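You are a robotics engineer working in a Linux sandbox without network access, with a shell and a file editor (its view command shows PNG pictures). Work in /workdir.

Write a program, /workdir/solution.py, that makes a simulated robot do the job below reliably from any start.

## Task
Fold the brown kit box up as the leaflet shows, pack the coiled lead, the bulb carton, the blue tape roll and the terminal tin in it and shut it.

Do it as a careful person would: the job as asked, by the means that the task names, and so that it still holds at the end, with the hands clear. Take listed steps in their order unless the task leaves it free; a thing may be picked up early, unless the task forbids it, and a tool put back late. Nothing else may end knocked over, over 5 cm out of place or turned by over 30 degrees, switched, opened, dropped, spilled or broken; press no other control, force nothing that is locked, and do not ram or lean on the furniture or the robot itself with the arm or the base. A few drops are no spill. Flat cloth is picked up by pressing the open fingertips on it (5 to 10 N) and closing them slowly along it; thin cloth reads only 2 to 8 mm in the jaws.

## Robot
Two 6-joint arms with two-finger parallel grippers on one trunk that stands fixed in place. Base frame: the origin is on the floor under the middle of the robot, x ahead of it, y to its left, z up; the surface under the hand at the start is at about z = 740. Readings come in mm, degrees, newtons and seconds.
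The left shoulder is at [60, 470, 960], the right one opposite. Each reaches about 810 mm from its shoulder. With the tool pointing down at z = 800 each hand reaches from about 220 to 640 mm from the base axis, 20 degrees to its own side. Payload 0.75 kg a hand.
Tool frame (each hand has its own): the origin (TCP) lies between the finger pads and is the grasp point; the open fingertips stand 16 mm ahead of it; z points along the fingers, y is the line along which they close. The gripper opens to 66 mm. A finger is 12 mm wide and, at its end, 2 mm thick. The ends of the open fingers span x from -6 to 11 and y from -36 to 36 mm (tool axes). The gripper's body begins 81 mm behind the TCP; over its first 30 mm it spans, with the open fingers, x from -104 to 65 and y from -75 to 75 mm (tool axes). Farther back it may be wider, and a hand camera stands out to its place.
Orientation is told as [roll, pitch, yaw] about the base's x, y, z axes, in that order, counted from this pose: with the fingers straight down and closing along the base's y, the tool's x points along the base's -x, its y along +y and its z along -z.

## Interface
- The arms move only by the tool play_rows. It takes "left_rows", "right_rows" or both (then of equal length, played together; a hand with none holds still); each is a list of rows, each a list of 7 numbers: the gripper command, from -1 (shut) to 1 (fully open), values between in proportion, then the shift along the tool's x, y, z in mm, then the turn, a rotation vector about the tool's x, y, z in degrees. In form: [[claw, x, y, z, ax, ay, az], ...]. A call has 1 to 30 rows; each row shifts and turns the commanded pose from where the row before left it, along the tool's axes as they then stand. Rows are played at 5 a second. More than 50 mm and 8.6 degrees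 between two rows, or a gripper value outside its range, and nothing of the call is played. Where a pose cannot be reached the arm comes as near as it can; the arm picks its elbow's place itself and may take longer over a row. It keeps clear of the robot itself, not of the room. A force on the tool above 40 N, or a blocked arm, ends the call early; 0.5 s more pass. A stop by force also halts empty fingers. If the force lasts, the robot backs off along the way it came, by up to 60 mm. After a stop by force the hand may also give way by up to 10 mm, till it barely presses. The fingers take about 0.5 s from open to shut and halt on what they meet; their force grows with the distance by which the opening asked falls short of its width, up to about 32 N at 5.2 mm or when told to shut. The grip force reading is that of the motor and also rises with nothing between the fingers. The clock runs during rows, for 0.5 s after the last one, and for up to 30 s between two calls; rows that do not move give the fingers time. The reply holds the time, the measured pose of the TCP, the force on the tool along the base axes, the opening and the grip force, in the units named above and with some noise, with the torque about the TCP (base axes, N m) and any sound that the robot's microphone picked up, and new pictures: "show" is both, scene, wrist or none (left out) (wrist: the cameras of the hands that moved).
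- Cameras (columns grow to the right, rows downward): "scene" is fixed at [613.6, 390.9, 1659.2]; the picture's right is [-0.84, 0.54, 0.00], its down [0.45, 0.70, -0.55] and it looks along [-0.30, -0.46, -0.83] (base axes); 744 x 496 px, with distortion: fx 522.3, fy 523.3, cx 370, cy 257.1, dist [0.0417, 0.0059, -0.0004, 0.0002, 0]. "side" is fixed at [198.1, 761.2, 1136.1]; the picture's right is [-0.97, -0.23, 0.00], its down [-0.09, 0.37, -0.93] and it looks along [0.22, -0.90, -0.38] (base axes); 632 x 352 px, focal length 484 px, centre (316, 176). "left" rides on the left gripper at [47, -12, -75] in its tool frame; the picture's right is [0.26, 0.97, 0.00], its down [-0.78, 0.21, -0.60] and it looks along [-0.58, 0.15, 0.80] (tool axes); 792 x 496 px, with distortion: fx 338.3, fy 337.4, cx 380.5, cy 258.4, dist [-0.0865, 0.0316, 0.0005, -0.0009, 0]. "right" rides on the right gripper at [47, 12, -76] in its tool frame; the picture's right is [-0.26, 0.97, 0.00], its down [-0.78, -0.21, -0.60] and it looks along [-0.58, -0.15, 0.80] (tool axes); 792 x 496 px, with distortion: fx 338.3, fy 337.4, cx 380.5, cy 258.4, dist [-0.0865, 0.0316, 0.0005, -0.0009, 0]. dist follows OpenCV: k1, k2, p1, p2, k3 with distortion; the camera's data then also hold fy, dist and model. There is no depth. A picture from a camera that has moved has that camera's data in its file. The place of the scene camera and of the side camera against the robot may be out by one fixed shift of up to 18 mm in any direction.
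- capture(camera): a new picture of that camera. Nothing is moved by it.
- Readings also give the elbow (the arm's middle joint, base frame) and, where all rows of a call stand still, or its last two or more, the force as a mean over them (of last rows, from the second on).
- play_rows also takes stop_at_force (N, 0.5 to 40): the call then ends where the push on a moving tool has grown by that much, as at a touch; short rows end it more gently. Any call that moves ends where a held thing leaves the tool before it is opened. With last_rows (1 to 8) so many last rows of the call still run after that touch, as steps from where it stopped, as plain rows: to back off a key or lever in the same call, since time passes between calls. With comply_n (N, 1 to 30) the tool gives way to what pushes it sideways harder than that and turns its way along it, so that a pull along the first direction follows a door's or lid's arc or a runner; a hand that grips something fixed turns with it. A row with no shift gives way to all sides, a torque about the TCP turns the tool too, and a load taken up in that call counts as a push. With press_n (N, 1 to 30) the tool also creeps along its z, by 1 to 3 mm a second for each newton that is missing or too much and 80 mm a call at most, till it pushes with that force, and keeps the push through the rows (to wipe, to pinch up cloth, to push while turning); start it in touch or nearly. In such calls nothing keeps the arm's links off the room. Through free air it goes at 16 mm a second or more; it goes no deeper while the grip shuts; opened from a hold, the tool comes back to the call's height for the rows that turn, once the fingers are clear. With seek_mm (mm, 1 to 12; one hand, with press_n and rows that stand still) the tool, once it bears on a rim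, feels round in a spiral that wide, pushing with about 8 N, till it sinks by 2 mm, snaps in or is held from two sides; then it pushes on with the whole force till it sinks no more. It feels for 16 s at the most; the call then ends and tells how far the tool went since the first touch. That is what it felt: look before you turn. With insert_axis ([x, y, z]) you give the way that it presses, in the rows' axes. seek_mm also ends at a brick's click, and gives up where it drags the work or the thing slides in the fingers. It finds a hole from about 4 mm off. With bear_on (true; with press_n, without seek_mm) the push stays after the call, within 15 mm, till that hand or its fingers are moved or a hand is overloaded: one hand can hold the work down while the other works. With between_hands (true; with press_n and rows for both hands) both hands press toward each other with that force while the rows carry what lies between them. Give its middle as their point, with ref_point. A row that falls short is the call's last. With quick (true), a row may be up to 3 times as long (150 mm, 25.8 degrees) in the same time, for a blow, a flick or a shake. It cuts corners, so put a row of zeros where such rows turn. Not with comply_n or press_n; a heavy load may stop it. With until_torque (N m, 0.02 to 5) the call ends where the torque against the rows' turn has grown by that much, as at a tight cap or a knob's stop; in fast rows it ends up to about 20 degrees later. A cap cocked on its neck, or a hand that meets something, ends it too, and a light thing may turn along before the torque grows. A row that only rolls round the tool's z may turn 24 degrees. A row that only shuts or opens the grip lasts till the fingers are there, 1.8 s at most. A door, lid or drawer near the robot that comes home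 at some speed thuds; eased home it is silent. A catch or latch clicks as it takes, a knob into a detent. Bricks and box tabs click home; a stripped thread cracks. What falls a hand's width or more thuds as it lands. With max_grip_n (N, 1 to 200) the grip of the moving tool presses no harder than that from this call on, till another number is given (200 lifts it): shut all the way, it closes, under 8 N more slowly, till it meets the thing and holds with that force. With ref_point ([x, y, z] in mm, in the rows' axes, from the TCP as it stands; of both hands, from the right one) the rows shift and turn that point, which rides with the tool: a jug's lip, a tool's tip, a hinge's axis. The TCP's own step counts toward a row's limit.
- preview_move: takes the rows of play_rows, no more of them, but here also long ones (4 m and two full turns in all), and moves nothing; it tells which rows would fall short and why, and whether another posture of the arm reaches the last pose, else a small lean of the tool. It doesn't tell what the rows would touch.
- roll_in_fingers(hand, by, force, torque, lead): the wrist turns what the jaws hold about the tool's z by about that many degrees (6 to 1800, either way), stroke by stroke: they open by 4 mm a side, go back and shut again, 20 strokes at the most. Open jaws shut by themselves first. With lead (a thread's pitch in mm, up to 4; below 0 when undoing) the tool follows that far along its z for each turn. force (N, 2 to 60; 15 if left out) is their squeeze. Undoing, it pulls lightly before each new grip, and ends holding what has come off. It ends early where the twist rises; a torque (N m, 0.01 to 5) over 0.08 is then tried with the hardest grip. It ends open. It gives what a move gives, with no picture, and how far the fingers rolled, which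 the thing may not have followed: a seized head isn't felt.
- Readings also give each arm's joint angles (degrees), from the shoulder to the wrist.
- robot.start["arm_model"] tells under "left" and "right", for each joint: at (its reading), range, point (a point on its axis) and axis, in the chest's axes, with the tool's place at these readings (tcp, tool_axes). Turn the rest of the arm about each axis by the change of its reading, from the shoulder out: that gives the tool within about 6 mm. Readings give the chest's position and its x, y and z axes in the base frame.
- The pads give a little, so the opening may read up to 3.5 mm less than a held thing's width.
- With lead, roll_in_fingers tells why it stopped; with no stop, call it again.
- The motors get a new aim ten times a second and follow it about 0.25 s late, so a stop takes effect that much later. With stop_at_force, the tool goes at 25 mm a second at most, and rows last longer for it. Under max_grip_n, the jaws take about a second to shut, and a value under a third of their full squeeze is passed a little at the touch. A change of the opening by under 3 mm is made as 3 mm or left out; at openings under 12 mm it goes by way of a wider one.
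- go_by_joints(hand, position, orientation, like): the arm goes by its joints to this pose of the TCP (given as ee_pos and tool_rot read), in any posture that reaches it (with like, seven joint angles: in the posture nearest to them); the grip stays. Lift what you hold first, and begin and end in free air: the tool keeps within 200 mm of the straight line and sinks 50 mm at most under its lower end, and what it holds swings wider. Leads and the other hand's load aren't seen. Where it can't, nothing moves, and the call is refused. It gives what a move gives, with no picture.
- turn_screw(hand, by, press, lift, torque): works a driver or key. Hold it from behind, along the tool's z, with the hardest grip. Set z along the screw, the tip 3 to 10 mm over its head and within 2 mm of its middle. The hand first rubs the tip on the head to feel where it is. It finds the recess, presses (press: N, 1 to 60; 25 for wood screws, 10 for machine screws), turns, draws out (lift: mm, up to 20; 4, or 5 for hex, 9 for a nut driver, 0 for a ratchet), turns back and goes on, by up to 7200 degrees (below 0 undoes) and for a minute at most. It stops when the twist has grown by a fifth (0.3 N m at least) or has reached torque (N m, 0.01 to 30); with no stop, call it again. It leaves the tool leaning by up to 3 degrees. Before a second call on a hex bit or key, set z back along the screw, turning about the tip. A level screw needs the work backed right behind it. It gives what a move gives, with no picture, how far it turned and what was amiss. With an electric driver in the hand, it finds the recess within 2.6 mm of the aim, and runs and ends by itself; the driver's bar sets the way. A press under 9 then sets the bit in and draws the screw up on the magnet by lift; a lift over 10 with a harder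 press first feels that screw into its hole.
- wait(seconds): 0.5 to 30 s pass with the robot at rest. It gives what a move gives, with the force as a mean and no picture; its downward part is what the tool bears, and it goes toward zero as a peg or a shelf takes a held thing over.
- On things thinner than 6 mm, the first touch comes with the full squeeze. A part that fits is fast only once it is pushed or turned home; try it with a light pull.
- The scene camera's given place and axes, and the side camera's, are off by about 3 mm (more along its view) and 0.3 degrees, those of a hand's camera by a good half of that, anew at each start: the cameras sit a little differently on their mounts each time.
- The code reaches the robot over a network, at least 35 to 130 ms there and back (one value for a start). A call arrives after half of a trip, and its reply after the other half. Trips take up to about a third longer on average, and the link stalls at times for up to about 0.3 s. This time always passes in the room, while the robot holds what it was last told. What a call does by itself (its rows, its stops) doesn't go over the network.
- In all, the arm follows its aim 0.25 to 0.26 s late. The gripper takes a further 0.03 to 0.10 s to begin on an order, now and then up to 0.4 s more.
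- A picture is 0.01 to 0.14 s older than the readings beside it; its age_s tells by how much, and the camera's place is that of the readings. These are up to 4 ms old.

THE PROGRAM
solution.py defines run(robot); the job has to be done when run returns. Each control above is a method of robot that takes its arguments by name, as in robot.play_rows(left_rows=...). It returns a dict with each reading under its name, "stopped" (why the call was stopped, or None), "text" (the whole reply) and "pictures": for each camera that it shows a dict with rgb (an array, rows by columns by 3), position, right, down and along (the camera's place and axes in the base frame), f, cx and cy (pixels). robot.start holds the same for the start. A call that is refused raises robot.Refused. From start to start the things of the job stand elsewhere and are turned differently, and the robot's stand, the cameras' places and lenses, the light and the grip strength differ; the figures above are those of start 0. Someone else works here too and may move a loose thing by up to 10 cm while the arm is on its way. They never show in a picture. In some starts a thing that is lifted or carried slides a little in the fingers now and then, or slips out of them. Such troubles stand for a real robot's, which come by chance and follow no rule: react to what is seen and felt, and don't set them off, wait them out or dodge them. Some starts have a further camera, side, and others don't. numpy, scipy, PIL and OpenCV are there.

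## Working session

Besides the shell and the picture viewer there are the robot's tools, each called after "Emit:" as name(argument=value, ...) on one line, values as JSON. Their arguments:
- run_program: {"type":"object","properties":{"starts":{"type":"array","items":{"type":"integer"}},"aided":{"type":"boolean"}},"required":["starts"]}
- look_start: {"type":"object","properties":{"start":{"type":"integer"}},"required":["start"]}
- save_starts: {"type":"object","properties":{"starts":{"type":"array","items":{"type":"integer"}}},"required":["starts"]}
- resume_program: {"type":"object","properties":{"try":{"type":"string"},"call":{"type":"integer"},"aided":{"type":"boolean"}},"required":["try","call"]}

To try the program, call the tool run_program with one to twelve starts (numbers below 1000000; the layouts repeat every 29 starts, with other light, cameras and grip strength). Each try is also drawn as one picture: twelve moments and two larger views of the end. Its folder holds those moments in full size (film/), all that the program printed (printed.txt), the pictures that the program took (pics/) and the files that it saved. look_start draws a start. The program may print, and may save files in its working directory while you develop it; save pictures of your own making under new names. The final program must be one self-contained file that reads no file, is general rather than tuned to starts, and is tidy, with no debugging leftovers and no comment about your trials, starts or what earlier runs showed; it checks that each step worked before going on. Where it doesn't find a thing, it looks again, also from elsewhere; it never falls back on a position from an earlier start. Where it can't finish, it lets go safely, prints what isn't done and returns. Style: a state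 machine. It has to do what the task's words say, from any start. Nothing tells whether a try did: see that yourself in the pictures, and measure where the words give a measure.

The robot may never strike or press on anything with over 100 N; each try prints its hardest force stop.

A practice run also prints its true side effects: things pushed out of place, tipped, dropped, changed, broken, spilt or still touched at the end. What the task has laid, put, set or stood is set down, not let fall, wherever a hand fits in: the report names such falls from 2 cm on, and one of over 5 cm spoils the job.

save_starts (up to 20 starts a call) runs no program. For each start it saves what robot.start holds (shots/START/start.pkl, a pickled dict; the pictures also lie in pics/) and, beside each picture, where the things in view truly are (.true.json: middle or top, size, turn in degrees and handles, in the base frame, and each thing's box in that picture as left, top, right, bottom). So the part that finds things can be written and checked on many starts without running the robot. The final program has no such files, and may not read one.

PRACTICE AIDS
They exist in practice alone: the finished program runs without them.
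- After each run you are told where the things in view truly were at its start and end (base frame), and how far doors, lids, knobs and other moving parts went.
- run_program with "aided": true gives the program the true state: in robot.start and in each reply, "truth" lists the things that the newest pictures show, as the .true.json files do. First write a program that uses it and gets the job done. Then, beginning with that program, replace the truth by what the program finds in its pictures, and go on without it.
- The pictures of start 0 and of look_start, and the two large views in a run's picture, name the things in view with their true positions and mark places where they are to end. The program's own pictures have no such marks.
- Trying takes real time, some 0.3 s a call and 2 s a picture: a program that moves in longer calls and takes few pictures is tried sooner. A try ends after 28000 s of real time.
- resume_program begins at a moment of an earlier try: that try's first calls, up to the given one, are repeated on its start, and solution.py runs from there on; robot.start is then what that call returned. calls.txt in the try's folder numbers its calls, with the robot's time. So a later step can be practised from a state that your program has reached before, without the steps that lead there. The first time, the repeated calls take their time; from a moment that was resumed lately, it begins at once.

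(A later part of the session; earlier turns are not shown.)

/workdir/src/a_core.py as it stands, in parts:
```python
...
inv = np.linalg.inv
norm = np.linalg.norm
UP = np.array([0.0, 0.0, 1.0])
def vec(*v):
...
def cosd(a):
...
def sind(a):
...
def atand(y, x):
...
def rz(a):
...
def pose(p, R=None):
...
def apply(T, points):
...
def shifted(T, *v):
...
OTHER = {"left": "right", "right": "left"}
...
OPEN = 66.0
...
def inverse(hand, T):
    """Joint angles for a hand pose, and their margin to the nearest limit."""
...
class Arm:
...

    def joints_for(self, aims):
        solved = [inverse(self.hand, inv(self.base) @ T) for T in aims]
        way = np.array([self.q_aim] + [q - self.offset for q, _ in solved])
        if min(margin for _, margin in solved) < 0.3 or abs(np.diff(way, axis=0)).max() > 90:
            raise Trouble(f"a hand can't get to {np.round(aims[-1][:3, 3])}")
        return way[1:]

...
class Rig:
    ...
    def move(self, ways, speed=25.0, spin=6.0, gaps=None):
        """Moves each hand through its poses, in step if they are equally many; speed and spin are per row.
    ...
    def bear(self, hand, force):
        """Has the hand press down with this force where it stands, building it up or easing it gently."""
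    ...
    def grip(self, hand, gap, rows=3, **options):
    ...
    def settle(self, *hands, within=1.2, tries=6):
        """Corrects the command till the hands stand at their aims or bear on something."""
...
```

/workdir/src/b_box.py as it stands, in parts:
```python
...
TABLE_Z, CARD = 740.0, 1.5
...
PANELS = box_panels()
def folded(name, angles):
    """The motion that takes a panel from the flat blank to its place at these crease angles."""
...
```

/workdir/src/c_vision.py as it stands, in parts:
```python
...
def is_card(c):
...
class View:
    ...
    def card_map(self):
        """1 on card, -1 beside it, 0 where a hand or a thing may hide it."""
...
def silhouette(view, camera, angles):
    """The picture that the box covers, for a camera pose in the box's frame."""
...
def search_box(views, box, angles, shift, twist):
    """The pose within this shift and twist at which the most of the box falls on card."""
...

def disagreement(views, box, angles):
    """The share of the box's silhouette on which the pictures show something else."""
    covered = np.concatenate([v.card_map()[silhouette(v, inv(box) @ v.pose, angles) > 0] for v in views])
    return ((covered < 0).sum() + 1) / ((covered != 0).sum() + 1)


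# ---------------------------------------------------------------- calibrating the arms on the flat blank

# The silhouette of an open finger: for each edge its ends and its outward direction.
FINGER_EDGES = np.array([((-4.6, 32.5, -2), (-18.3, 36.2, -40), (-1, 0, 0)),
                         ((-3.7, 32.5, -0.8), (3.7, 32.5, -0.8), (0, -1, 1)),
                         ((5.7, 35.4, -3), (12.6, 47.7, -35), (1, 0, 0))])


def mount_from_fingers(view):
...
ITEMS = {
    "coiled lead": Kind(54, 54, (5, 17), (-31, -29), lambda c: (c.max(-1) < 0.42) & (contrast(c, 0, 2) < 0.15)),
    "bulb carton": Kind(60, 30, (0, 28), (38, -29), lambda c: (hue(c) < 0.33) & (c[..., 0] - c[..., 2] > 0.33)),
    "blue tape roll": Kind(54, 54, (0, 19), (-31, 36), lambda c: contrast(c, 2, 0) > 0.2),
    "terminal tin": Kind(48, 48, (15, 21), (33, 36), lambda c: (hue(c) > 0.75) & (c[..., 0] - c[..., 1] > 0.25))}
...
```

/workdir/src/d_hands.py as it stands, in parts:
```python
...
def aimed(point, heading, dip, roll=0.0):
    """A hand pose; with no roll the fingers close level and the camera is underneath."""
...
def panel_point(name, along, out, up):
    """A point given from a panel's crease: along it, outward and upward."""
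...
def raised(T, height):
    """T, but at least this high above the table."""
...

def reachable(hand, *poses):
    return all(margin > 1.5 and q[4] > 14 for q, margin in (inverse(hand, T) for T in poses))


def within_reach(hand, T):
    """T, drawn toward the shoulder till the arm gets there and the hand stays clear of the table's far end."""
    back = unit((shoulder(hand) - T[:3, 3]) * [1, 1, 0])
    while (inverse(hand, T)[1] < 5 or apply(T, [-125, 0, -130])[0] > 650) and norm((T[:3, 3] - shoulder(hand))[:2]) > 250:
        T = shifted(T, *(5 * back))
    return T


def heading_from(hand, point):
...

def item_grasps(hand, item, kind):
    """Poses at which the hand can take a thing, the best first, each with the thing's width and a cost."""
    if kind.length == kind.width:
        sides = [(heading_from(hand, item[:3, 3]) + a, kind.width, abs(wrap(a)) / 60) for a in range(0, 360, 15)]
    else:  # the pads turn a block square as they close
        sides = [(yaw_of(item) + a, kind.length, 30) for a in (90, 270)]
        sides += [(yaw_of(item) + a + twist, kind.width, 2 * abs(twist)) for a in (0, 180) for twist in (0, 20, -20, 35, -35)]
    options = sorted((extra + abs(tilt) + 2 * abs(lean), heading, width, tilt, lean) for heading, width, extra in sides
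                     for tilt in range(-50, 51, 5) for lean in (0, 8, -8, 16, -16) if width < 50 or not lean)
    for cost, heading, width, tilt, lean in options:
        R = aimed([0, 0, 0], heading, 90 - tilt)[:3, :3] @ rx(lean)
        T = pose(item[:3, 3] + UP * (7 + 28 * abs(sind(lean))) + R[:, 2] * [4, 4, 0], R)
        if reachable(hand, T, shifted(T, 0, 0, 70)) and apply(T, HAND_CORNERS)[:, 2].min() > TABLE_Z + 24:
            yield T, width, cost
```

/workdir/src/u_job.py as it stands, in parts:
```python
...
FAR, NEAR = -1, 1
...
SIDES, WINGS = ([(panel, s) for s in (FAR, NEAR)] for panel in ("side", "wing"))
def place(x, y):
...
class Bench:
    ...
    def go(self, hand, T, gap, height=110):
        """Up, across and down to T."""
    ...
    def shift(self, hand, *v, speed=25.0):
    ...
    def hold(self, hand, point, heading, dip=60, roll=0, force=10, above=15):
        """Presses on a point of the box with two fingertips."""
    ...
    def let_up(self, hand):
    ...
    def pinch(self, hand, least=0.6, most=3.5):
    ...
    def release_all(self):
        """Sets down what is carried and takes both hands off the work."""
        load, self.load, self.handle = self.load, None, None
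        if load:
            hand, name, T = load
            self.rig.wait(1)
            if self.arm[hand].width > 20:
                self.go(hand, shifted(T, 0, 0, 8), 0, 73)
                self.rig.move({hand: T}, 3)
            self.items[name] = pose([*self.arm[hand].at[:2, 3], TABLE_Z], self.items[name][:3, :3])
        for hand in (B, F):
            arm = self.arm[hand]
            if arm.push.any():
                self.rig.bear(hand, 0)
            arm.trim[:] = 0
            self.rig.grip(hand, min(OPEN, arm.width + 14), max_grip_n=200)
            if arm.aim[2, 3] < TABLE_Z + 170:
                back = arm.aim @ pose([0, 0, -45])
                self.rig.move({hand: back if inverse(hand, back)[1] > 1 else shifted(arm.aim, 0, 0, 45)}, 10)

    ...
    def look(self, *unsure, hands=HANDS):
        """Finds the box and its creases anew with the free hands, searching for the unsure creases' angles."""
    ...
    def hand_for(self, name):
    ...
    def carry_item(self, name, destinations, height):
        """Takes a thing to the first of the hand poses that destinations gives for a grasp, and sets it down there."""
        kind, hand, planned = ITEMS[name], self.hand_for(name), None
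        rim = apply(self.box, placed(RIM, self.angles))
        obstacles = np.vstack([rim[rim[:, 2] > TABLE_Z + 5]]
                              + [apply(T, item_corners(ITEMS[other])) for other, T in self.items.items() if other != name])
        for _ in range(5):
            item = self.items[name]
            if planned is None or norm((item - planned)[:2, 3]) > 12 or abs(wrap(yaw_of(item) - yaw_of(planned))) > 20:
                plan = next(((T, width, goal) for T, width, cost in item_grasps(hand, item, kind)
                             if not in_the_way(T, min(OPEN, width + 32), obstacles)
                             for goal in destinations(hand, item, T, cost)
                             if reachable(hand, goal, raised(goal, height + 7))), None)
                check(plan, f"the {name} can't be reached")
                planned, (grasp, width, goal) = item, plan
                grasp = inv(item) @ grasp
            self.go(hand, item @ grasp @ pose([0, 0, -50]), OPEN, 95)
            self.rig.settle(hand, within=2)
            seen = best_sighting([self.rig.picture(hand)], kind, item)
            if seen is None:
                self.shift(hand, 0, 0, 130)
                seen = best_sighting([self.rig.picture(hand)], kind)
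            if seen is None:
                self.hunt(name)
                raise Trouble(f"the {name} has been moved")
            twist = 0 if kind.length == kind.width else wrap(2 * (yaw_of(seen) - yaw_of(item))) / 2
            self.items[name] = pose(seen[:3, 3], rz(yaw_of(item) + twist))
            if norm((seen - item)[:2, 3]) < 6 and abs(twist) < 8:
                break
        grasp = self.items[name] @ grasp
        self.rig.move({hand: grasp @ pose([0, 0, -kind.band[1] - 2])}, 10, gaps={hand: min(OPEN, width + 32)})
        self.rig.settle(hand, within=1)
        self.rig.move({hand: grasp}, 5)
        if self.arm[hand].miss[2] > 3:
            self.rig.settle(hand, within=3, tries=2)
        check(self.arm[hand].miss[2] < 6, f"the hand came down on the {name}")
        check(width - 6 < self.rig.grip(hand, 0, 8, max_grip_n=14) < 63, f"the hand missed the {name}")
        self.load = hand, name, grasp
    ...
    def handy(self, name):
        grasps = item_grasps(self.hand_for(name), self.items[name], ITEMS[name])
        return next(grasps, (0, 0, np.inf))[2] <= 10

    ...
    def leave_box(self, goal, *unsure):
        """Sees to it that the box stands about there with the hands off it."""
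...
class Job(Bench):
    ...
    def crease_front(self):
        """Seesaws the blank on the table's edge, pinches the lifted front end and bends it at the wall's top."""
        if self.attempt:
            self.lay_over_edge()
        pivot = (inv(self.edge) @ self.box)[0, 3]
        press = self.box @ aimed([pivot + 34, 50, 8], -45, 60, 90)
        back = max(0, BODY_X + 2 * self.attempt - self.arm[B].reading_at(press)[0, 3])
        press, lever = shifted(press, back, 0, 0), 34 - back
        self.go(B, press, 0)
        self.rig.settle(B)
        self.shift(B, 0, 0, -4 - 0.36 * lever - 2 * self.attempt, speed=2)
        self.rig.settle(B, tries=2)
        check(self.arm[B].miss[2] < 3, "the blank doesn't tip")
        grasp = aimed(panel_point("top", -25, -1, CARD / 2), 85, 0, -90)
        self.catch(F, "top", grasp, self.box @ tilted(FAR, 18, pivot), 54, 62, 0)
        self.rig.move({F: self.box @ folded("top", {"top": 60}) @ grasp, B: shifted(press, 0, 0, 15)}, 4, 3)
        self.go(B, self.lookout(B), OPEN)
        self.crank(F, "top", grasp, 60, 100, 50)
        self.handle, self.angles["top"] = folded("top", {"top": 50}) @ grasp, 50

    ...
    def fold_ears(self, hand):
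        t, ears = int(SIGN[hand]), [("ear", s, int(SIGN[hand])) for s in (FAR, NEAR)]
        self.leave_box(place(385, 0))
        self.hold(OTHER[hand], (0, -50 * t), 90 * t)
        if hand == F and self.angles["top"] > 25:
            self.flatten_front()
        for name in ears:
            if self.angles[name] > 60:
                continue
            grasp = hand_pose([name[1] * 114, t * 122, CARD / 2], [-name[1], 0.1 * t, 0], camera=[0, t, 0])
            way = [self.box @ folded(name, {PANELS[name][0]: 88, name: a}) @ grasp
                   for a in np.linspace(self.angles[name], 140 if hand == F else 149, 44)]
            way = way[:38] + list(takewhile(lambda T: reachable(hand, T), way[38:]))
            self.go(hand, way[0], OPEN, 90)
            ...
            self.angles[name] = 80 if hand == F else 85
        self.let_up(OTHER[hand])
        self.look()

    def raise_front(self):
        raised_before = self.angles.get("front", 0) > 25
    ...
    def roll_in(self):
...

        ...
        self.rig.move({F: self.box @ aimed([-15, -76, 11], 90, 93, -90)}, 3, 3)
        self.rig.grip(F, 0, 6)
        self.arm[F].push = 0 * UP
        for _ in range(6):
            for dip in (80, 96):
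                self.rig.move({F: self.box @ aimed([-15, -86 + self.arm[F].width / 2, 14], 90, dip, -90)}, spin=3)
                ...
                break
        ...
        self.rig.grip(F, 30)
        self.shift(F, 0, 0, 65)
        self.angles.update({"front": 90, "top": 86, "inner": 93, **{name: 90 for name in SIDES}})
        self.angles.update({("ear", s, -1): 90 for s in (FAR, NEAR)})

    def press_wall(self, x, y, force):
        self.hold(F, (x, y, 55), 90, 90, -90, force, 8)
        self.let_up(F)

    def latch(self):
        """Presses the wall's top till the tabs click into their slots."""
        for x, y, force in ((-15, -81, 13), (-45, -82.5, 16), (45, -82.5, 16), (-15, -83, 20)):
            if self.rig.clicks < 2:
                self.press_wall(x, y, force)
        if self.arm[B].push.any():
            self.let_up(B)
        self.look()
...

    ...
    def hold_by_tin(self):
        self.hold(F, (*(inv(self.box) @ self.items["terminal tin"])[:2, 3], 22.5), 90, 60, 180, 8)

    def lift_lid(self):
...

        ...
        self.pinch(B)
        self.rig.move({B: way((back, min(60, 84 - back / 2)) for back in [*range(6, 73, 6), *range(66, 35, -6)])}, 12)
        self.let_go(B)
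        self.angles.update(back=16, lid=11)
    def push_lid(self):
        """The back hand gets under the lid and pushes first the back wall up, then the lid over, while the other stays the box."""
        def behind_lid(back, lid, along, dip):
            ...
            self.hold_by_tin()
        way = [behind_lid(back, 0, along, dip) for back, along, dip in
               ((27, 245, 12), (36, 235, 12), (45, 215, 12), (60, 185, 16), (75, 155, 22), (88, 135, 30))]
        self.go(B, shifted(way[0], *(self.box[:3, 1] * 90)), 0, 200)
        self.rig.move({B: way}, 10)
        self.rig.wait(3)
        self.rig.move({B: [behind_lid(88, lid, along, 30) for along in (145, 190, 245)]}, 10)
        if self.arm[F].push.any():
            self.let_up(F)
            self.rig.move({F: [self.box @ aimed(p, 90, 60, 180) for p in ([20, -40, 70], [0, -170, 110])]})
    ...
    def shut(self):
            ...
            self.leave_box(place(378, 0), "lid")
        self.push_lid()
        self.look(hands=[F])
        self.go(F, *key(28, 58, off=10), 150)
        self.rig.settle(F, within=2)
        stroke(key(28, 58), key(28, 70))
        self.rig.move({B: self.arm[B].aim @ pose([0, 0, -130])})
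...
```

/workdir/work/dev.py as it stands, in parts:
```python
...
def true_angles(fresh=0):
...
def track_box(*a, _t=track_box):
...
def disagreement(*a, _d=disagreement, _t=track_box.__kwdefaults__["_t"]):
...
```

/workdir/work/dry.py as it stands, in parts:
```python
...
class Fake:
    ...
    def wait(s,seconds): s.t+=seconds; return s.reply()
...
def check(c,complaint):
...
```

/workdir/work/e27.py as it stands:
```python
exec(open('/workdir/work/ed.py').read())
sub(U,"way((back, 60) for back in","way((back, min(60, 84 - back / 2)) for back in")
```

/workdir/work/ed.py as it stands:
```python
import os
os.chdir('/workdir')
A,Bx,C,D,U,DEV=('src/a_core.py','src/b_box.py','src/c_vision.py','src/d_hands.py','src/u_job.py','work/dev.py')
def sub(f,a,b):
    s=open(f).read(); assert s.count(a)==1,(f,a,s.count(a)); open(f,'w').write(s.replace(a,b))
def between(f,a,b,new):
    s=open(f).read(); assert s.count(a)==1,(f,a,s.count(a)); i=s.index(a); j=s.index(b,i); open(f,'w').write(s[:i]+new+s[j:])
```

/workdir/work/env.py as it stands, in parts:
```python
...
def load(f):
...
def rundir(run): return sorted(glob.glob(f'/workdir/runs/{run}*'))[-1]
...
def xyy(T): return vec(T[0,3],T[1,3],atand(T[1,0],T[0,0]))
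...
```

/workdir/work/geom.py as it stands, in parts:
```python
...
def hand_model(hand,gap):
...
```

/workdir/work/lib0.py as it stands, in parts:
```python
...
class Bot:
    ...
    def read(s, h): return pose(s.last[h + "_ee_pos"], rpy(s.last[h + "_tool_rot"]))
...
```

```bash
cd /workdir; sed -n '/^\[19 /,/^\[19_3/p' runs/053_start67/trace.txt | grep -v settle | cut -c1-170; cat > /tmp/r.py <<'E'
exec(open('/workdir/work/env.py').read())
for run in ('053_start67','053_start83'):
    d=pickle.load(open(rundir(run)+'/ck_19.pkl','rb')); box=d['data']['box']; item=d['data']['items']['blue tape roll']
    print(xyy(box),xyy(item))
    n=0
    for T,w,cost in item_grasps(F,item,ITEMS['blue tape roll']):
        for side in (1,-1):
            slot=box@pose([*ITEMS['blue tape roll'].slot,CARD],rz(90+90*side-atand(T[1,1],T[0,1])))
            g=slot@pose(-item[:3,3])@T
            print(cost,np.round(inverse(F,T)[0]),side,np.round(inverse(F,g)[0],1),round(inverse(F,g)[1],1),np.round(inverse(F,raised(g,73))[0],1),reachable(F,g,raised(g,73)))
        n+=1
        if n>1: break
E
cd work;  PYTHONPATH=$PYTHONPATH:. python3 /tmp/r.py
```

```text
[19 @469 955s] pack the blue tape roll
  470 pack.park.go | B [ 46.9 401.7 244.1] m[3.  1.9 4.1] w66.0
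  471 pack.carry_item.go | F [ -73.7 -376.5   57.1] m[1.5 2.8 0.3] w66.0
  475 pack.carry_item | F [ -72.4 -379.8   27.2] m[ 0.1  0.  -0.7] w66.0
  476 pack.carry_item | F [ -71.4 -380.3    5.8] m[-0.7 -0.1 -1.2] w66.0
  477 pack.carry_item.grip | F [ -69.9 -380.2    4.8] m[ 0.8 -0.  -2.2] w53.0
  478 pack.carry_item.go | F [-28.5  38.5  65.2] m[ 2.5  2.1 -7.8] w53.0
  484 pack.carry_item | F [-31.6  34.7  14.8] m[-0.6 -1.7 -0.7] w53.0
   TROUBLE 485 a hand can't get to [408. -37. 748.] ['<lambda>', 'pack', '_carry', 'carry_item', 'move']
  487 recover.release_all.go | F [-27.8  34.    7.5] m[ 3.2 -2.4 -9. ] w53.0
   TROUBLE in recover 487 a hand can't get to [408. -37. 748.]
  488 recover.release_all.grip | B [ 46.9 401.8 244.4] m[3.  2.  4.4] w66.0
  489 recover.release_all.grip | F [-28.2  34.9   7.7] m[ 2.8 -1.5 -8.8] w66.0
  490 recover.release_all | F [-27.9  34.9  62.5] m[3.1 2.5 1.1] w66.0
  491 recover.look.views_from.go | F [  29.1 -140.6  193.6] m[ 1.9  1.9 -0.4] w66.0
  492 recover.look.views_from.go | F [  33.9 -154.8  200. ] m[2.6 0.2 0. ] w66.0
  494 recover.look.views_from.go | B [ 27.7 213.6 202.3] m[-1.  -1.4  2.3] w66.0
   look 495: moved [-0.7 -0.  -0.1] err [-5.1  1.5 -0.6] ['390/0.011'] | Sf=90 Sn=90 EfF=90 EnF=90 EfB=84? EnB=77 front=90 top=84 inner=95 flap=58 Wf=92 Wn=90
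[19_2 @495 1000s] pack the blue tape roll
  496 pack.park.go | B [ 45.4 399.2 242.8] m[ 1.5 -0.7  2.8] w66.0
  497 pack.carry_item.go | F [ -74.6 -375.7   54.1] m[ 2.9  2.8 -2.1] w66.0
  500 pack.carry_item.shift | F [ -76.5 -379.3  188.5] m[ 1.  -0.8  2.3] w66.0
  502 pack.carry_item.hunt.park.go | B [ 46.1 399.8 242.3] m[ 2.2 -0.1  2.3] w66.0
  503 pack.carry_item.hunt.views_from.go | F [  63.1 -249.4  259.7] m[ 2.3  0.5 -0.3] w66.0
   TROUBLE 504 the blue tape roll has been moved ['<lambda>', 'pack', '_carry']
  505 recover.release_all.grip | B [ 46.4 400.2 242.2] m[2.5 0.3 2.2] w66.0
  506 recover.release_all.grip | F [  63.5 -249.6  259.7] m[ 2.7  0.3 -0.3] w66.0
  507 recover.look.views_from.go | F [  32.5 -153.1  199.1] m[ 0.8  1.9 -0.9] w66.0
  509 recover.look.views_from.go | B [ 27.9 214.8 202. ] m[-0.5 -0.2  2. ] w66.0
   look 510: moved [-0.1  0.2 -0. ] err [-5.2  1.8 -0.7] ['376/0.011'] | Sf=90 Sn=90 EfF=90 EnF=90 EfB=84? EnB=77 front=90 top=84 inner=95 flap=58 Wf=92 Wn=90
[19_3 @510 1028s] pack the blue tape roll
[377.4  -0.6 179.5] [452.1 378.9 -56.9]
0.0 [ 13.  31. 107.   0.  42.  -0.] 1 [ 55.7  78.3  11.3   0.   90.4 -34.8] -8.3 [ 55.7  72.3  11.3   0.   96.3 -34.8] False
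0.0 [ 13.  31. 107.   0.  42.  -0.] -1 [ 55.3  78.3  11.3  -0.   90.4 144.8] -8.3 [ 55.3  72.3  11.3  -0.   96.4 144.8] False
0.25 [ 13.  31. 107.  -0.  42.  15.] 1 [ 55.7  78.3  11.3   0.   90.4 -34.8] -8.3 [ 55.7  72.3  11.3   0.   96.3 -34.8] False
0.25 [ 13.  31. 107.  -0.  42.  15.] -1 [ 55.3  78.3  11.3  -0.   90.4 144.8] -8.3 [ 55.3  72.3  11.3  -0.   96.4 144.8] False
[ 380.1    1.2 -179.7] [527.  379.1 -88.2]
0.0 [11. 41. 87.  0. 52.  0.] 1 [ 55.4  78.3  11.3   0.   90.4 -34.3] -8.3 [ 55.4  72.3  11.3   0.   96.3 -34.3] False
0.0 [11. 41. 87.  0. 52.  0.] -1 [ 54.9  78.3  11.3  -0.   90.4 145.3] -8.3 [ 54.9  72.3  11.3  -0.   96.4 145.3] False
0.25 [11. 41. 87. -0. 52. 15.] 1 [ 55.4  78.3  11.3   0.   90.4 -34.3] -8.3 [ 55.4  72.3  11.3   0.   96.3 -34.3] False
0.25 [11. 41. 87. -0. 52. 15.] -1 [ 54.9  78.3  11.3  -0.   90.4 145.3] -8.3 [ 54.9  72.3  11.3  -0.   96.4 145.3] False
```

```bash
cd /workdir/work; cat > /tmp/s.py <<'E'
exec(open('/workdir/work/env.py').read())
def stray(views,box,angles):
    a=b=0
    for v in views:
        card=cv2.morphologyEx(is_card(v.image).astype(np.uint8),cv2.MORPH_OPEN,np.ones((9,9)))
        mask=silhouette(v,inv(box)@v.pose,angles)
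        n,lab=cv2.connectedComponents(card); keep=np.unique(lab[(mask>0)&(card>0)])
        own=np.isin(lab,keep)&(card>0)
        a+=(own&(cv2.dilate(mask,np.ones((17,17)))==0)).sum(); b+=own.sum()
    return a/(b+1)
for run in sys.argv[1:]:
    fs=sorted(glob.glob(rundir(run)+'/v/*look*.pkl')); groups=[]
    for f in fs:
        n=int(os.path.basename(f)[:4])
        if groups and n-groups[-1][-1][0]<=3 and f.endswith('right.pkl') and groups[-1][-1][1].endswith('left.pkl'): groups[-1].append((n,f))
        else: groups.append([(n,f)])
    out=[]
    for g in groups:
        V=[load(f) for _,f in g]; v=V[-1]
        if v.true_box is None: continue
        A={k:a for k,a in v.true_angles.items() if abs(a)>5}
        box,ang,n=track_box(V,v.true_box,A)
        out.append(f"{g[-1][0]}:{stray(V,box,ang):.2f}")
        if norm((v.box-v.true_box)[:2,3])>60:
            b2=search_box(V,v.box,v.angles,26,6); b2,a2,n=track_box(V,b2,v.angles)
            if norm((b2-v.true_box)[:2,3])>15: out[-1]+=f"(WRONG {n} {disagreement(V,b2,a2):.2f} {stray(V,b2,a2):.2f})"
    print(run,*out)
E
time PYTHONPATH=$PYTHONPATH:. python3 /tmp/s.py 053_start62 053_start77 053_start72 053_start68 053_start71
```

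```text
053_start62 74:0.00 89:0.00 102:0.00 116:0.00 132:0.00 167:0.00 186:0.00 220:0.00 254:0.00 284:0.00 324:0.00 350:0.00 365:0.00 381:0.00 412:0.00 524:0.00 579:0.01(WRONG 60 0.03 0.54) 626:0.00(WRONG 53 0.11 0.43) 630:0.00(WRONG 97 0.20 0.55) 634:0.00(WRONG 132 0.16 0.51) 640:0.00 688:0.01(WRONG 106 0.00 0.52) 699:0.01(WRONG 17 0.36 0.54) 703:0.00(WRONG 37 0.31 0.46) 707:0.00(WRONG 66 0.25 0.41) 713:0.01(WRONG 19 0.30 0.54) 717:0.00(WRONG 38 0.31 0.46) 721:0.00(WRONG 56 0.25 0.41) 727:0.01(WRONG 19 0.31 0.52) 731:0.00(WRONG 36 0.31 0.46) 735:0.00(WRONG 54 0.25 0.41)
053_start77 113:0.00 127:0.00 144:0.00 178:0.00 198:0.00 241:0.00 279:0.00 307:0.00 342:0.00 363:0.00 377:0.00 392:0.00 424:0.00 539:0.00 587:0.00(WRONG 69 0.01 0.53) 598:0.00(WRONG 44 0.30 0.55) 602:0.00(WRONG 123 0.25 0.47) 606:0.00(WRONG 112 0.24 0.42) 612:0.00(WRONG 44 0.30 0.55) 616:0.00(WRONG 123 0.25 0.47) 620:0.00(WRONG 118 0.24 0.42) 626:0.00(WRONG 45 0.31 0.56) 630:0.00(WRONG 120 0.25 0.47) 634:0.00(WRONG 122 0.24 0.42) 640:0.00(WRONG 46 0.30 0.56) 644:0.00(WRONG 123 0.25 0.47) 648:0.00(WRONG 109 0.25 0.43)
053_start72 98:0.00 112:0.00 125:0.00 148:0.00 198:0.00 251:0.67(WRONG 2 0.95 0.00) 255:0.15(WRONG 3 0.95 0.00) 259:0.00(WRONG 2 0.95 0.00) 265:0.65(WRONG 1 0.94 0.21) 269:0.12(WRONG 2 0.95 0.00) 273:0.00(WRONG 2 0.95 0.00)
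053_start68 105:0.00 120:0.00 136:0.00 168:0.00 188:0.00 223:0.00 257:0.00 291:0.00 323:0.00 348:0.00 363:0.00 378:0.00 409:0.00 518:0.00 568:0.00(WRONG 13 0.14 0.50) 570:0.00(WRONG 24 0.12 0.43) 617:0.00 623:0.00 678:0.00 680:0.00 731:0.00 737:0.00 795:0.00(WRONG 16 0.14 0.48) 797:0.00(WRONG 80 0.06 0.41) 845:0.00 851:0.00 903:0.00(WRONG 9 0.15 0.49) 905:0.00(WRONG 65 0.17 0.43) 907:0.00(WRONG 73 0.13 0.44) 914:0.00(WRONG 43 0.03 0.45) 918:0.00(WRONG 72 0.07 0.40) 922:0.00(WRONG 221 0.11 0.37)
053_start71 95:0.00 109:0.00 126:0.00 155:0.00 180:0.00 219:0.00 252:0.00 280:0.00 318:0.00 342:0.00 357:0.00 371:0.00 401:0.00 525:0.00 573:0.00 623:0.00
real	0m55.375s
user	0m55.498s
sys	0m0.128s
```

```bash
cd /workdir; cat > work/e28.py <<'E'
exec(open('/workdir/work/ed.py').read())
# reach with the calibrated stand
between(D,"def reachable(hand, *poses):","def within_reach","")
sub(A,'''    def joints_for(self, aims):''','''    def reaches(self, *poses, spare=1.5):
        return all(margin > spare and q[4] > 14 for q, margin in (inverse(self.hand, inv(self.base) @ T) for T in poses))

    def joints_for(self, aims):''')
sub(D,"def item_grasps(hand, item, kind):\n    \"\"\"Poses at which the hand can","def item_grasps(arm, item, kind):\n    \"\"\"Poses at which an arm can")
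sub(D,"sides = [(heading_from(hand, item[:3, 3]) + a,","sides = [(heading_from(arm.hand, item[:3, 3]) + a,")
sub(D,"if reachable(hand, T, shifted(T, 0, 0, 70)) and","if arm.reaches(T, shifted(T, 0, 0, 70)) and")
sub(U,"in item_grasps(hand, item, kind)","in item_grasps(self.arm[hand], item, kind)")
sub(U,"if reachable(hand, goal, raised(goal, height + 7))), None)","if self.arm[hand].reaches(goal, raised(goal, height + 7), spare=4)), None)")
sub(U,"item_grasps(self.hand_for(name), self.items[name], ITEMS[name])","item_grasps(self.arm[self.hand_for(name)], self.items[name], ITEMS[name])")
# ears
between(U,"            way = [self.box @ folded(name, {PANELS[name][0]: 88, name: a}) @ grasp\n","        self.let_up(OTHER[hand])\n        self.look()\n\n    def raise_front",
'''            way = [self.box @ folded(name, {PANELS[name][0]: 88, name: a}) @ grasp for a in np.linspace(self.angles[name], peak, 44)]
            way = way[:38] + list(takewhile(self.arm[hand].reaches, way[38:]))
            self.go(hand, way[0], OPEN, 90)
            self.rig.settle(hand, within=2)
            self.pinch(hand)
            self.rig.move({hand: way[1:]})
            self.rig.wait(seconds)
            self.rig.move({hand: way[-2:-12:-1]})
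            check(self.arm[hand].width > 0.6, "an ear slipped")
            self.rig.grip(hand, 36)
            self.rig.move({hand: raised(self.arm[hand].aim, 90)})
            self.angles[name] = rest
''')
sub(U,'''        self.leave_box(place(385, 0))
        self.hold(OTHER[hand], (0, -50 * t), 90 * t)
''','''        peak, seconds, rest = (140, 5, 81) if hand == F else (150, 25, 88)  # back ears that stand out would wedge the back wall
        self.leave_box(place(385, 0))
        self.hold(OTHER[hand], (0, -50 * t), 90 * t)
''')
# retreat
sub(U,"back = arm.aim @ pose([0, 0, -45])","back = arm.aim @ pose([0, 0, -70])")
# stray card
between(C,"def disagreement(views, box, angles):","# ----",'''def disagreement(views, box, angles):
    """The share of the box's silhouette on which the pictures show no card, plus the share of its card that lies outside it."""
    bare, stray, area = 1, 0, 1
    for view in views:
        seen, mask = view.card_map(), silhouette(view, inv(box) @ view.pose, angles)
        patches = cv2.connectedComponents(cv2.morphologyEx((seen > 0).astype(np.uint8), cv2.MORPH_OPEN, np.ones((9, 9))))[1]
        own = np.isin(patches, patches[(mask > 0) & (patches > 0)])
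        bare += (mask * (seen < 0)).sum()
        stray += (own & (cv2.dilate(mask, np.ones((17, 17))) == 0)).sum()
        area += (mask * (seen != 0)).sum()
    return (bare + stray) / area


''')
# first pinch
sub(U,'''        self.rig.settle(hand, within=2)
        self.pinch(hand)

    def crank''','''        self.rig.settle(hand, within=2)
        for _ in range(3):
            excess = self.rig.grip(hand, 0, 4) - CARD
            if excess < 1.5:
                break
            self.rig.grip(hand, 16)  # the fingers reach across the crease
            step = self.box[:3, :2] @ PANELS[name][2] * 1.5 * min(excess, 4)
            self.box = shifted(self.box, *step)
            self.shift(hand, *step)
            self.rig.settle(hand)
        self.pinch(hand)

    def crank''')
sub(U,'panel_point("top", -25, -1, CARD / 2)','panel_point("top", -25, 1, CARD / 2)')
# latch retry
sub(U,'''        self.rig.grip(F, 0, 6)
        self.arm[F].push = 0 * UP
        for _ in range(6):
''','''        self.close_wall()
        self.angles.update({"front": 90, "top": 86, "inner": 93, **{name: 90 for name in SIDES}})
        self.angles.update({("ear", s, -1): 90 for s in (FAR, NEAR)})

    def close_wall(self):
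        """Pinches the doubled wall and rocks it, which works the inner wall's tabs toward their slots."""
        self.rig.grip(F, 0, 6)
        self.arm[F].push = 0 * UP
        for _ in range(6):
''')
sub(U,'''        self.shift(F, 0, 0, 65)
        self.angles.update({"front": 90, "top": 86, "inner": 93, **{name: 90 for name in SIDES}})
        self.angles.update({("ear", s, -1): 90 for s in (FAR, NEAR)})
''','''        self.shift(F, 0, 0, 65)

    def wipe_wall(self, x):
        """Strokes down the doubled wall with a light grip, which draws the inner wall down close to the outer one."""
        T = self.box @ aimed([x, -82.5, 26], 90, 90, -90)
        self.go(F, shifted(T, 0, 0, 45), 28)
        self.rig.settle(F, within=2)
        self.rig.move({F: T}, 10)
        self.rig.settle(F)
        self.rig.grip(F, 0, 10, max_grip_n=8)
        self.rig.bear(F, 22)
        self.rig.bear(F, 0)
        self.rig.grip(F, 28, max_grip_n=200)
        self.shift(F, 0, 0, 50)
''')
sub(U,'''        for x, y, force in ((-15, -81, 13), (-45, -82.5, 16), (45, -82.5, 16), (-15, -83, 20)):
            if self.rig.clicks < 2:
                self.press_wall(x, y, force)
''','''        for x in (-15, -45, 45):
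            if self.rig.clicks < 2:
                self.press_wall(x, -81.5, 13 + 2 * self.attempt)
            if self.rig.clicks < 2:
                self.wipe_wall(x)
''')
# lid
sub(U,'''22.5), 90, 60, 180, 8)''','''22.5), 90, 60, 180, 12)''')
sub(U,'''        self.rig.move({B: way((back, min(60, 84 - back / 2)) for back in [*range(6, 73, 6), *range(66, 35, -6)])}, 12)
''','''        arc = way((back, min(60, 76 - back / 3)) for back in range(4, 69, 4))
        self.rig.move({B: arc}, 9)
        self.rig.wait(5)
        self.rig.move({B: arc[-2:8:-1]}, 9)
''')
between(U,"        way = [behind_lid(back, 0, along, dip) for back, along, dip in\n","        self.rig.move({B: [behind_lid(88, lid, along, 30)",
'''        way = [behind_lid(back, 0, along, dip) for back, along, dip in
               ((11, 275, 30), (20, 265, 18), (27, 245, 12), (36, 235, 12), (45, 215, 12), (50, 190, 18), (30, 168, 32), (13, 150, 42),
                (15, 132, 42), (30, 125, 42), (50, 124, 42), (70, 124, 42), (89, 126, 40))]
        self.go(B, shifted(way[0], *(self.box[:3, 1] * 95)), 0, 200)
        self.rig.settle(B, within=3, tries=2)
        self.rig.move({B: way}, 8)
        self.rig.wait(10)
''')
sub(U,'''        self.push_lid()
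        self.look(hands=[F])
''','''        self.push_lid()
        before = self.box
        self.look(hands=[F])
        check(norm((self.box - before)[:2, 3]) < 20, "the box has slid away")
''')
E
python3 work/e28.py; grep -n "reachable" src/* work/dev.py work/dry.py; time python3 work/dry.py 5 19 | cut -c1-220
```

```text
start 5
   DRY roll_in {'l.rail~other.cam': 2.0}
   DRY roll_in.close_wall.grip {'l.rail~other.cam': 2.0}
   DRY roll_in.close_wall {'l.rail~other.cam': 5.7}
   DRY roll_in.close_wall.grip {'l.rail~other.cam': 5.7}
END 376 1106s  lead [ 140.  -228.6] carton [-108.  -287.9] roll [-187.9 -178.3] tin [ 77.3 442.4]
start 19
   DRY make_room.set_aside.carry_item {'l.f+1~leaf': 3.3}
   DRY roll_in {'r.rail~other.cam': 2.0}
   DRY roll_in.close_wall.grip {'r.rail~other.cam': 2.0}
   DRY roll_in.close_wall {'r.rail~other.cam': 5.2}
   DRY roll_in.close_wall.grip {'r.rail~other.cam': 5.2}
END 379 1110s  lead [ 41.7 427.5] carton [-116.2  321.1] roll [ 97.7 590.2] tin [ -12.8 -272. ]
real	0m11.740s
user	0m11.818s
sys	0m0.078s
```

```bash
cd /workdir; grep -h "raise_panel.catch.pinch" runs/05[23]*/trace.txt | grep -o "w[0-9.]*$" | sort | uniq -c | tr '\n' ' '; cat work/geom.py | head -60; cat > /tmp/p.py <<'E'
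exec(open('/workdir/work/env.py').read())
box=place(378,0)
def behind_lid(back, lid, along, dip): return box @ aimed(apply(folded("lid", {"back": back, "lid": lid}), [0, along, -2]), -90, dip, 90)
W=[(11, 275, 30), (20, 265, 18), (27, 245, 12), (36, 235, 12), (45, 215, 12), (50, 190, 18), (30, 168, 32), (13, 150, 42),(15, 132, 42), (30, 125, 42), (50, 124, 42), (70, 124, 42), (89, 126, 40)]
for b,a,d in W:
    T=behind_lid(b,0,a,d); P={k:apply(inv(box)@T,p) for k,(p,_) in hand_model(B,0).items()}
    allp=np.vstack([p for k,p in P.items() if k[0]!='f'])
    out=[]
    for back in (15,30,50,70,89):
        c=vec(85.5+52.6*cosd(back),52.6*sind(back)); r=allp[:,1:]-c; r=r[norm(r,axis=1)<163]
        out.append(round(np.degrees(np.arctan2(r[:,1],r[:,0])).max()) if len(r) else 0)
    print(b,a,d,np.round((inv(box)@T)[1:3,3]),'low',round(allp[:,2].min()),'lid total at back 15,30,50,70,89:',out,np.round(inverse(B,T)[0]),round(inverse(B,T)[1]))
print(np.round(inverse(B,shifted(behind_lid(11,0,275,30),0,-95,0))[0]))
E
cd work; PYTHONPATH=$PYTHONPATH:. python3 /tmp/p.py
```

```text
      2 w1.2       2 w1.3      33 w1.4      14 w1.5      18 w1.6      14 w1.7       3 w1.8       1 w2.1       1 w2.2       2 w2.4       2 w2.5       1 w2.7       1 w2.9 """offline clearance model (needs src loaded)"""
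from scipy.spatial import ConvexHull
def _box(x0,x1,y0,y1,z0,z1): return np.array([[x,y,z] for x in (x0,x1) for y in (y0,y1) for z in (z0,z1)],float)
def hand_parts(hand,gap):
    g=gap/2; parts={}
    for s in (1,-1):
        parts['f%+d'%s]=np.array([(x,s*(g+y),z) for x,y,z in [(-6,0,0),(4,0,0),(-6,1.5,0),(4,1.5,0),(-29,2,-62),(20,2,-62),(-29,28,-62),(20,28,-62),(-23,2,-88),(15,2,-88),(-23,28,-88),(15,28,-88)]],float)
    parts['rail']=_box(-32,15,-75,75,-118,-88)
    c=-12 if hand=='left' else 12
    parts['cam']=np.vstack([_box(40,61,c-11,c+11,-110,-87),_box(15,40,c-5,c+5,-106,-98)])
    parts['dummy']=np.vstack([_box(-108,-60,-24,24,-155,-108),_box(-60,-40,-17,17,-150,-120)])
    parts['body']=_box(-44,22,-25,25,-235,-118)
    return parts
def cloud(V,step=5.0):
    H=ConvexHull(V); out=[]
    for tri in H.simplices:
        a,b,c=V[tri]; n=int(max(norm(a-b),norm(b-c),norm(c-a))/step)+1
        i,j=np.meshgrid(range(n+1),range(n+1)); m=i+j<=n
        out.append(a+(b-a)*i[m][:,None]/n+(c-a)*j[m][:,None]/n)
    P=np.vstack(out); _,k=np.unique(np.round(P/ (step*0.6)),axis=0,return_index=True)
    return np.vstack([V,P[k]])
_C={}
def hand_model(hand,gap):
    key=(hand,round(gap))
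    if key not in _C:
        parts=hand_parts(hand,round(gap)); _C[key]={k:(cloud(V,3 if k[0]=='f' else 7),ConvexHull(V).equations) for k,V in parts.items()}
    return _C[key]
def sd_convex(P,eq): return (P@eq[:,:3].T+eq[:,3]).max(1)
def panel_cloud(name,step=3.0):
    if name not in _C:
        poly=np.array(PANELS[name][3],np.float32); lo,hi=poly.min(0),poly.max(0)
        P=[(x,y) for x in np.arange(lo[0],hi[0],step) for y in np.arange(lo[1],hi[1],step) if cv2.pointPolygonTest(poly,(float(x),float(y)),False)>0]
        for a,b in zip(poly,np.roll(poly,1,0)): P+=list(np.linspace(a,b,int(norm(a-b)/2)+2))
        _C[name]=np.column_stack([np.array(P),np.full(len(P),0.75)])
    return _C[name]
PLAT=ConvexHull(_box(-300,180,-700,700,790,833)).equations
def table_eq(edge): return ConvexHull(_box(edge,900,-700,900,700,740)).equations
LEAF=ConvexHull([(x,y,z) for x,z in ((650,740),(720,1005),(850,740)) for y in (-380,120)]).equations
def clear(hand,T,gap,box=None,angles=None,other=None,edge=240,limit=6.0):
    """all (what, part, distance) under limit"""
    out=[]; M=hand_model(hand,gap); Ti=inv(T); tab=table_eq(edge)
    for k,(P,eq) in M.items():
        W=apply(T,P)
        for n,e in (('table',tab),('plat',PLAT),('leaf',LEAF)):
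            d=sd_convex(W,e).min()
            if d<limit: out.append((n,k,round(d,1)))
        if other is not None:
            oh,oT,og=other; Q=apply(inv(oT),W)
            for ok,(_,oe) in hand_model(oh,og).items():
                d=sd_convex(Q,oe).min()
                if d<limit+6: out.append(('other.'+ok,k,round(d,1)))
    if box is not None:
        for name in PANELS:
            Q=apply(Ti@box@folded(name,angles),panel_cloud(name))
            for k,(P,eq) in M.items():
                d=sd_convex(Q,eq).min()-0.75
                if d<limit: out.append((name,k,round(d,1)))
    return out
def draw(box,angles,hands,eye,target=None,size=(520,420),f=900,extra=()):
    target=apply(box,[0,0,30]) if target is None else np.array(target,float); eye=target+np.array(eye,float)
11 275 30 [272.  34.] low 13 lid total at back 15,30,50,70,89: [0, 0, 0, 0, 0] [  2.  36. 125.  81.  61. -69.] 34
20 265 18 [255.  60.] low 15 lid total at back 15,30,50,70,89: [0, 0, 0, 0, 0] [  2.  39. 124.  86.  72. -73.] 31
27 245 12 [229.  71.] low 16 lid total at back 15,30,50,70,89: [0, 0, 0, 0, 0] [  5.  42. 123.  92.  77. -74.] 28
36 235 12 [208.  86.] low 31 lid total at back 15,30,50,70,89: [0, 0, 0, 0, 0] [  9.  39. 124.  95.  76. -72.] 31
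45 215 12 [179.  90.] low 35 lid total at back 15,30,50,70,89: [38, 36, 29, 0, 0] [ 14.  38. 122.  99.  74. -71.] 32
50 190 18 [155.  79.] low 35 lid total at back 15,30,50,70,89: [56, 56, 51, 43, 28] [ 19.  37. 121. 101.  66. -67.] 33
30 168 32 [158.  40.] low 23 lid total at back 15,30,50,70,89: [67, 63, 56, 48, 42] [ 22.  36. 120.  95.  52. -61.] 34
13 150 42 [149.  13.] low 16 lid total at back 15,30,50,70,89: [76, 72, 63, 52, 44] [ 27.  36. 117.  90.  42. -53.] 34
15 132 42 [131.  10.] low 13 lid total at back 15,30,50,70,89: [85, 81, 72, 60, 50] [ 29.  38. 115.  91.  41. -52.] 32
30 125 42 [121.  18.] low 21 lid total at back 15,30,50,70,89: [90, 87, 80, 69, 58] [ 30.  37. 114.  90.  40. -49.] 33
50 124 42 [112.  28.] low 32 lid total at back 15,30,50,70,89: [94, 92, 85, 76, 66] [ 32.  35. 113.  89.  39. -46.] 35
70 124 42 [101.  36.] low 39 lid total at back 15,30,50,70,89: [98, 97, 91, 83, 73] [ 33.  35. 112.  88.  39. -43.] 35
89 126 40 [89. 41.] low 40 lid total at back 15,30,50,70,89: [101, 100, 96, 87, 78] [ 34.  35. 111.  90.  40. -44.] 35
[-15.  37. 123.  66.  67. -69.]
```

```bash
cd /workdir && ls && wc -l src/*.py && ls runs | tail -15
```

```text
pics
runs
shots
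solution.py
src
start0
work
  350 src/a_core.py
   44 src/b_box.py
  346 src/c_vision.py
  127 src/d_hands.py
  715 src/u_job.py
 1582 total
052_start77
052_start83
052_start85
053_start59
053_start61
053_start62
053_start67
053_start68
053_start69
053_start70
053_start71
053_start72
053_start76
053_start77
053_start83
```

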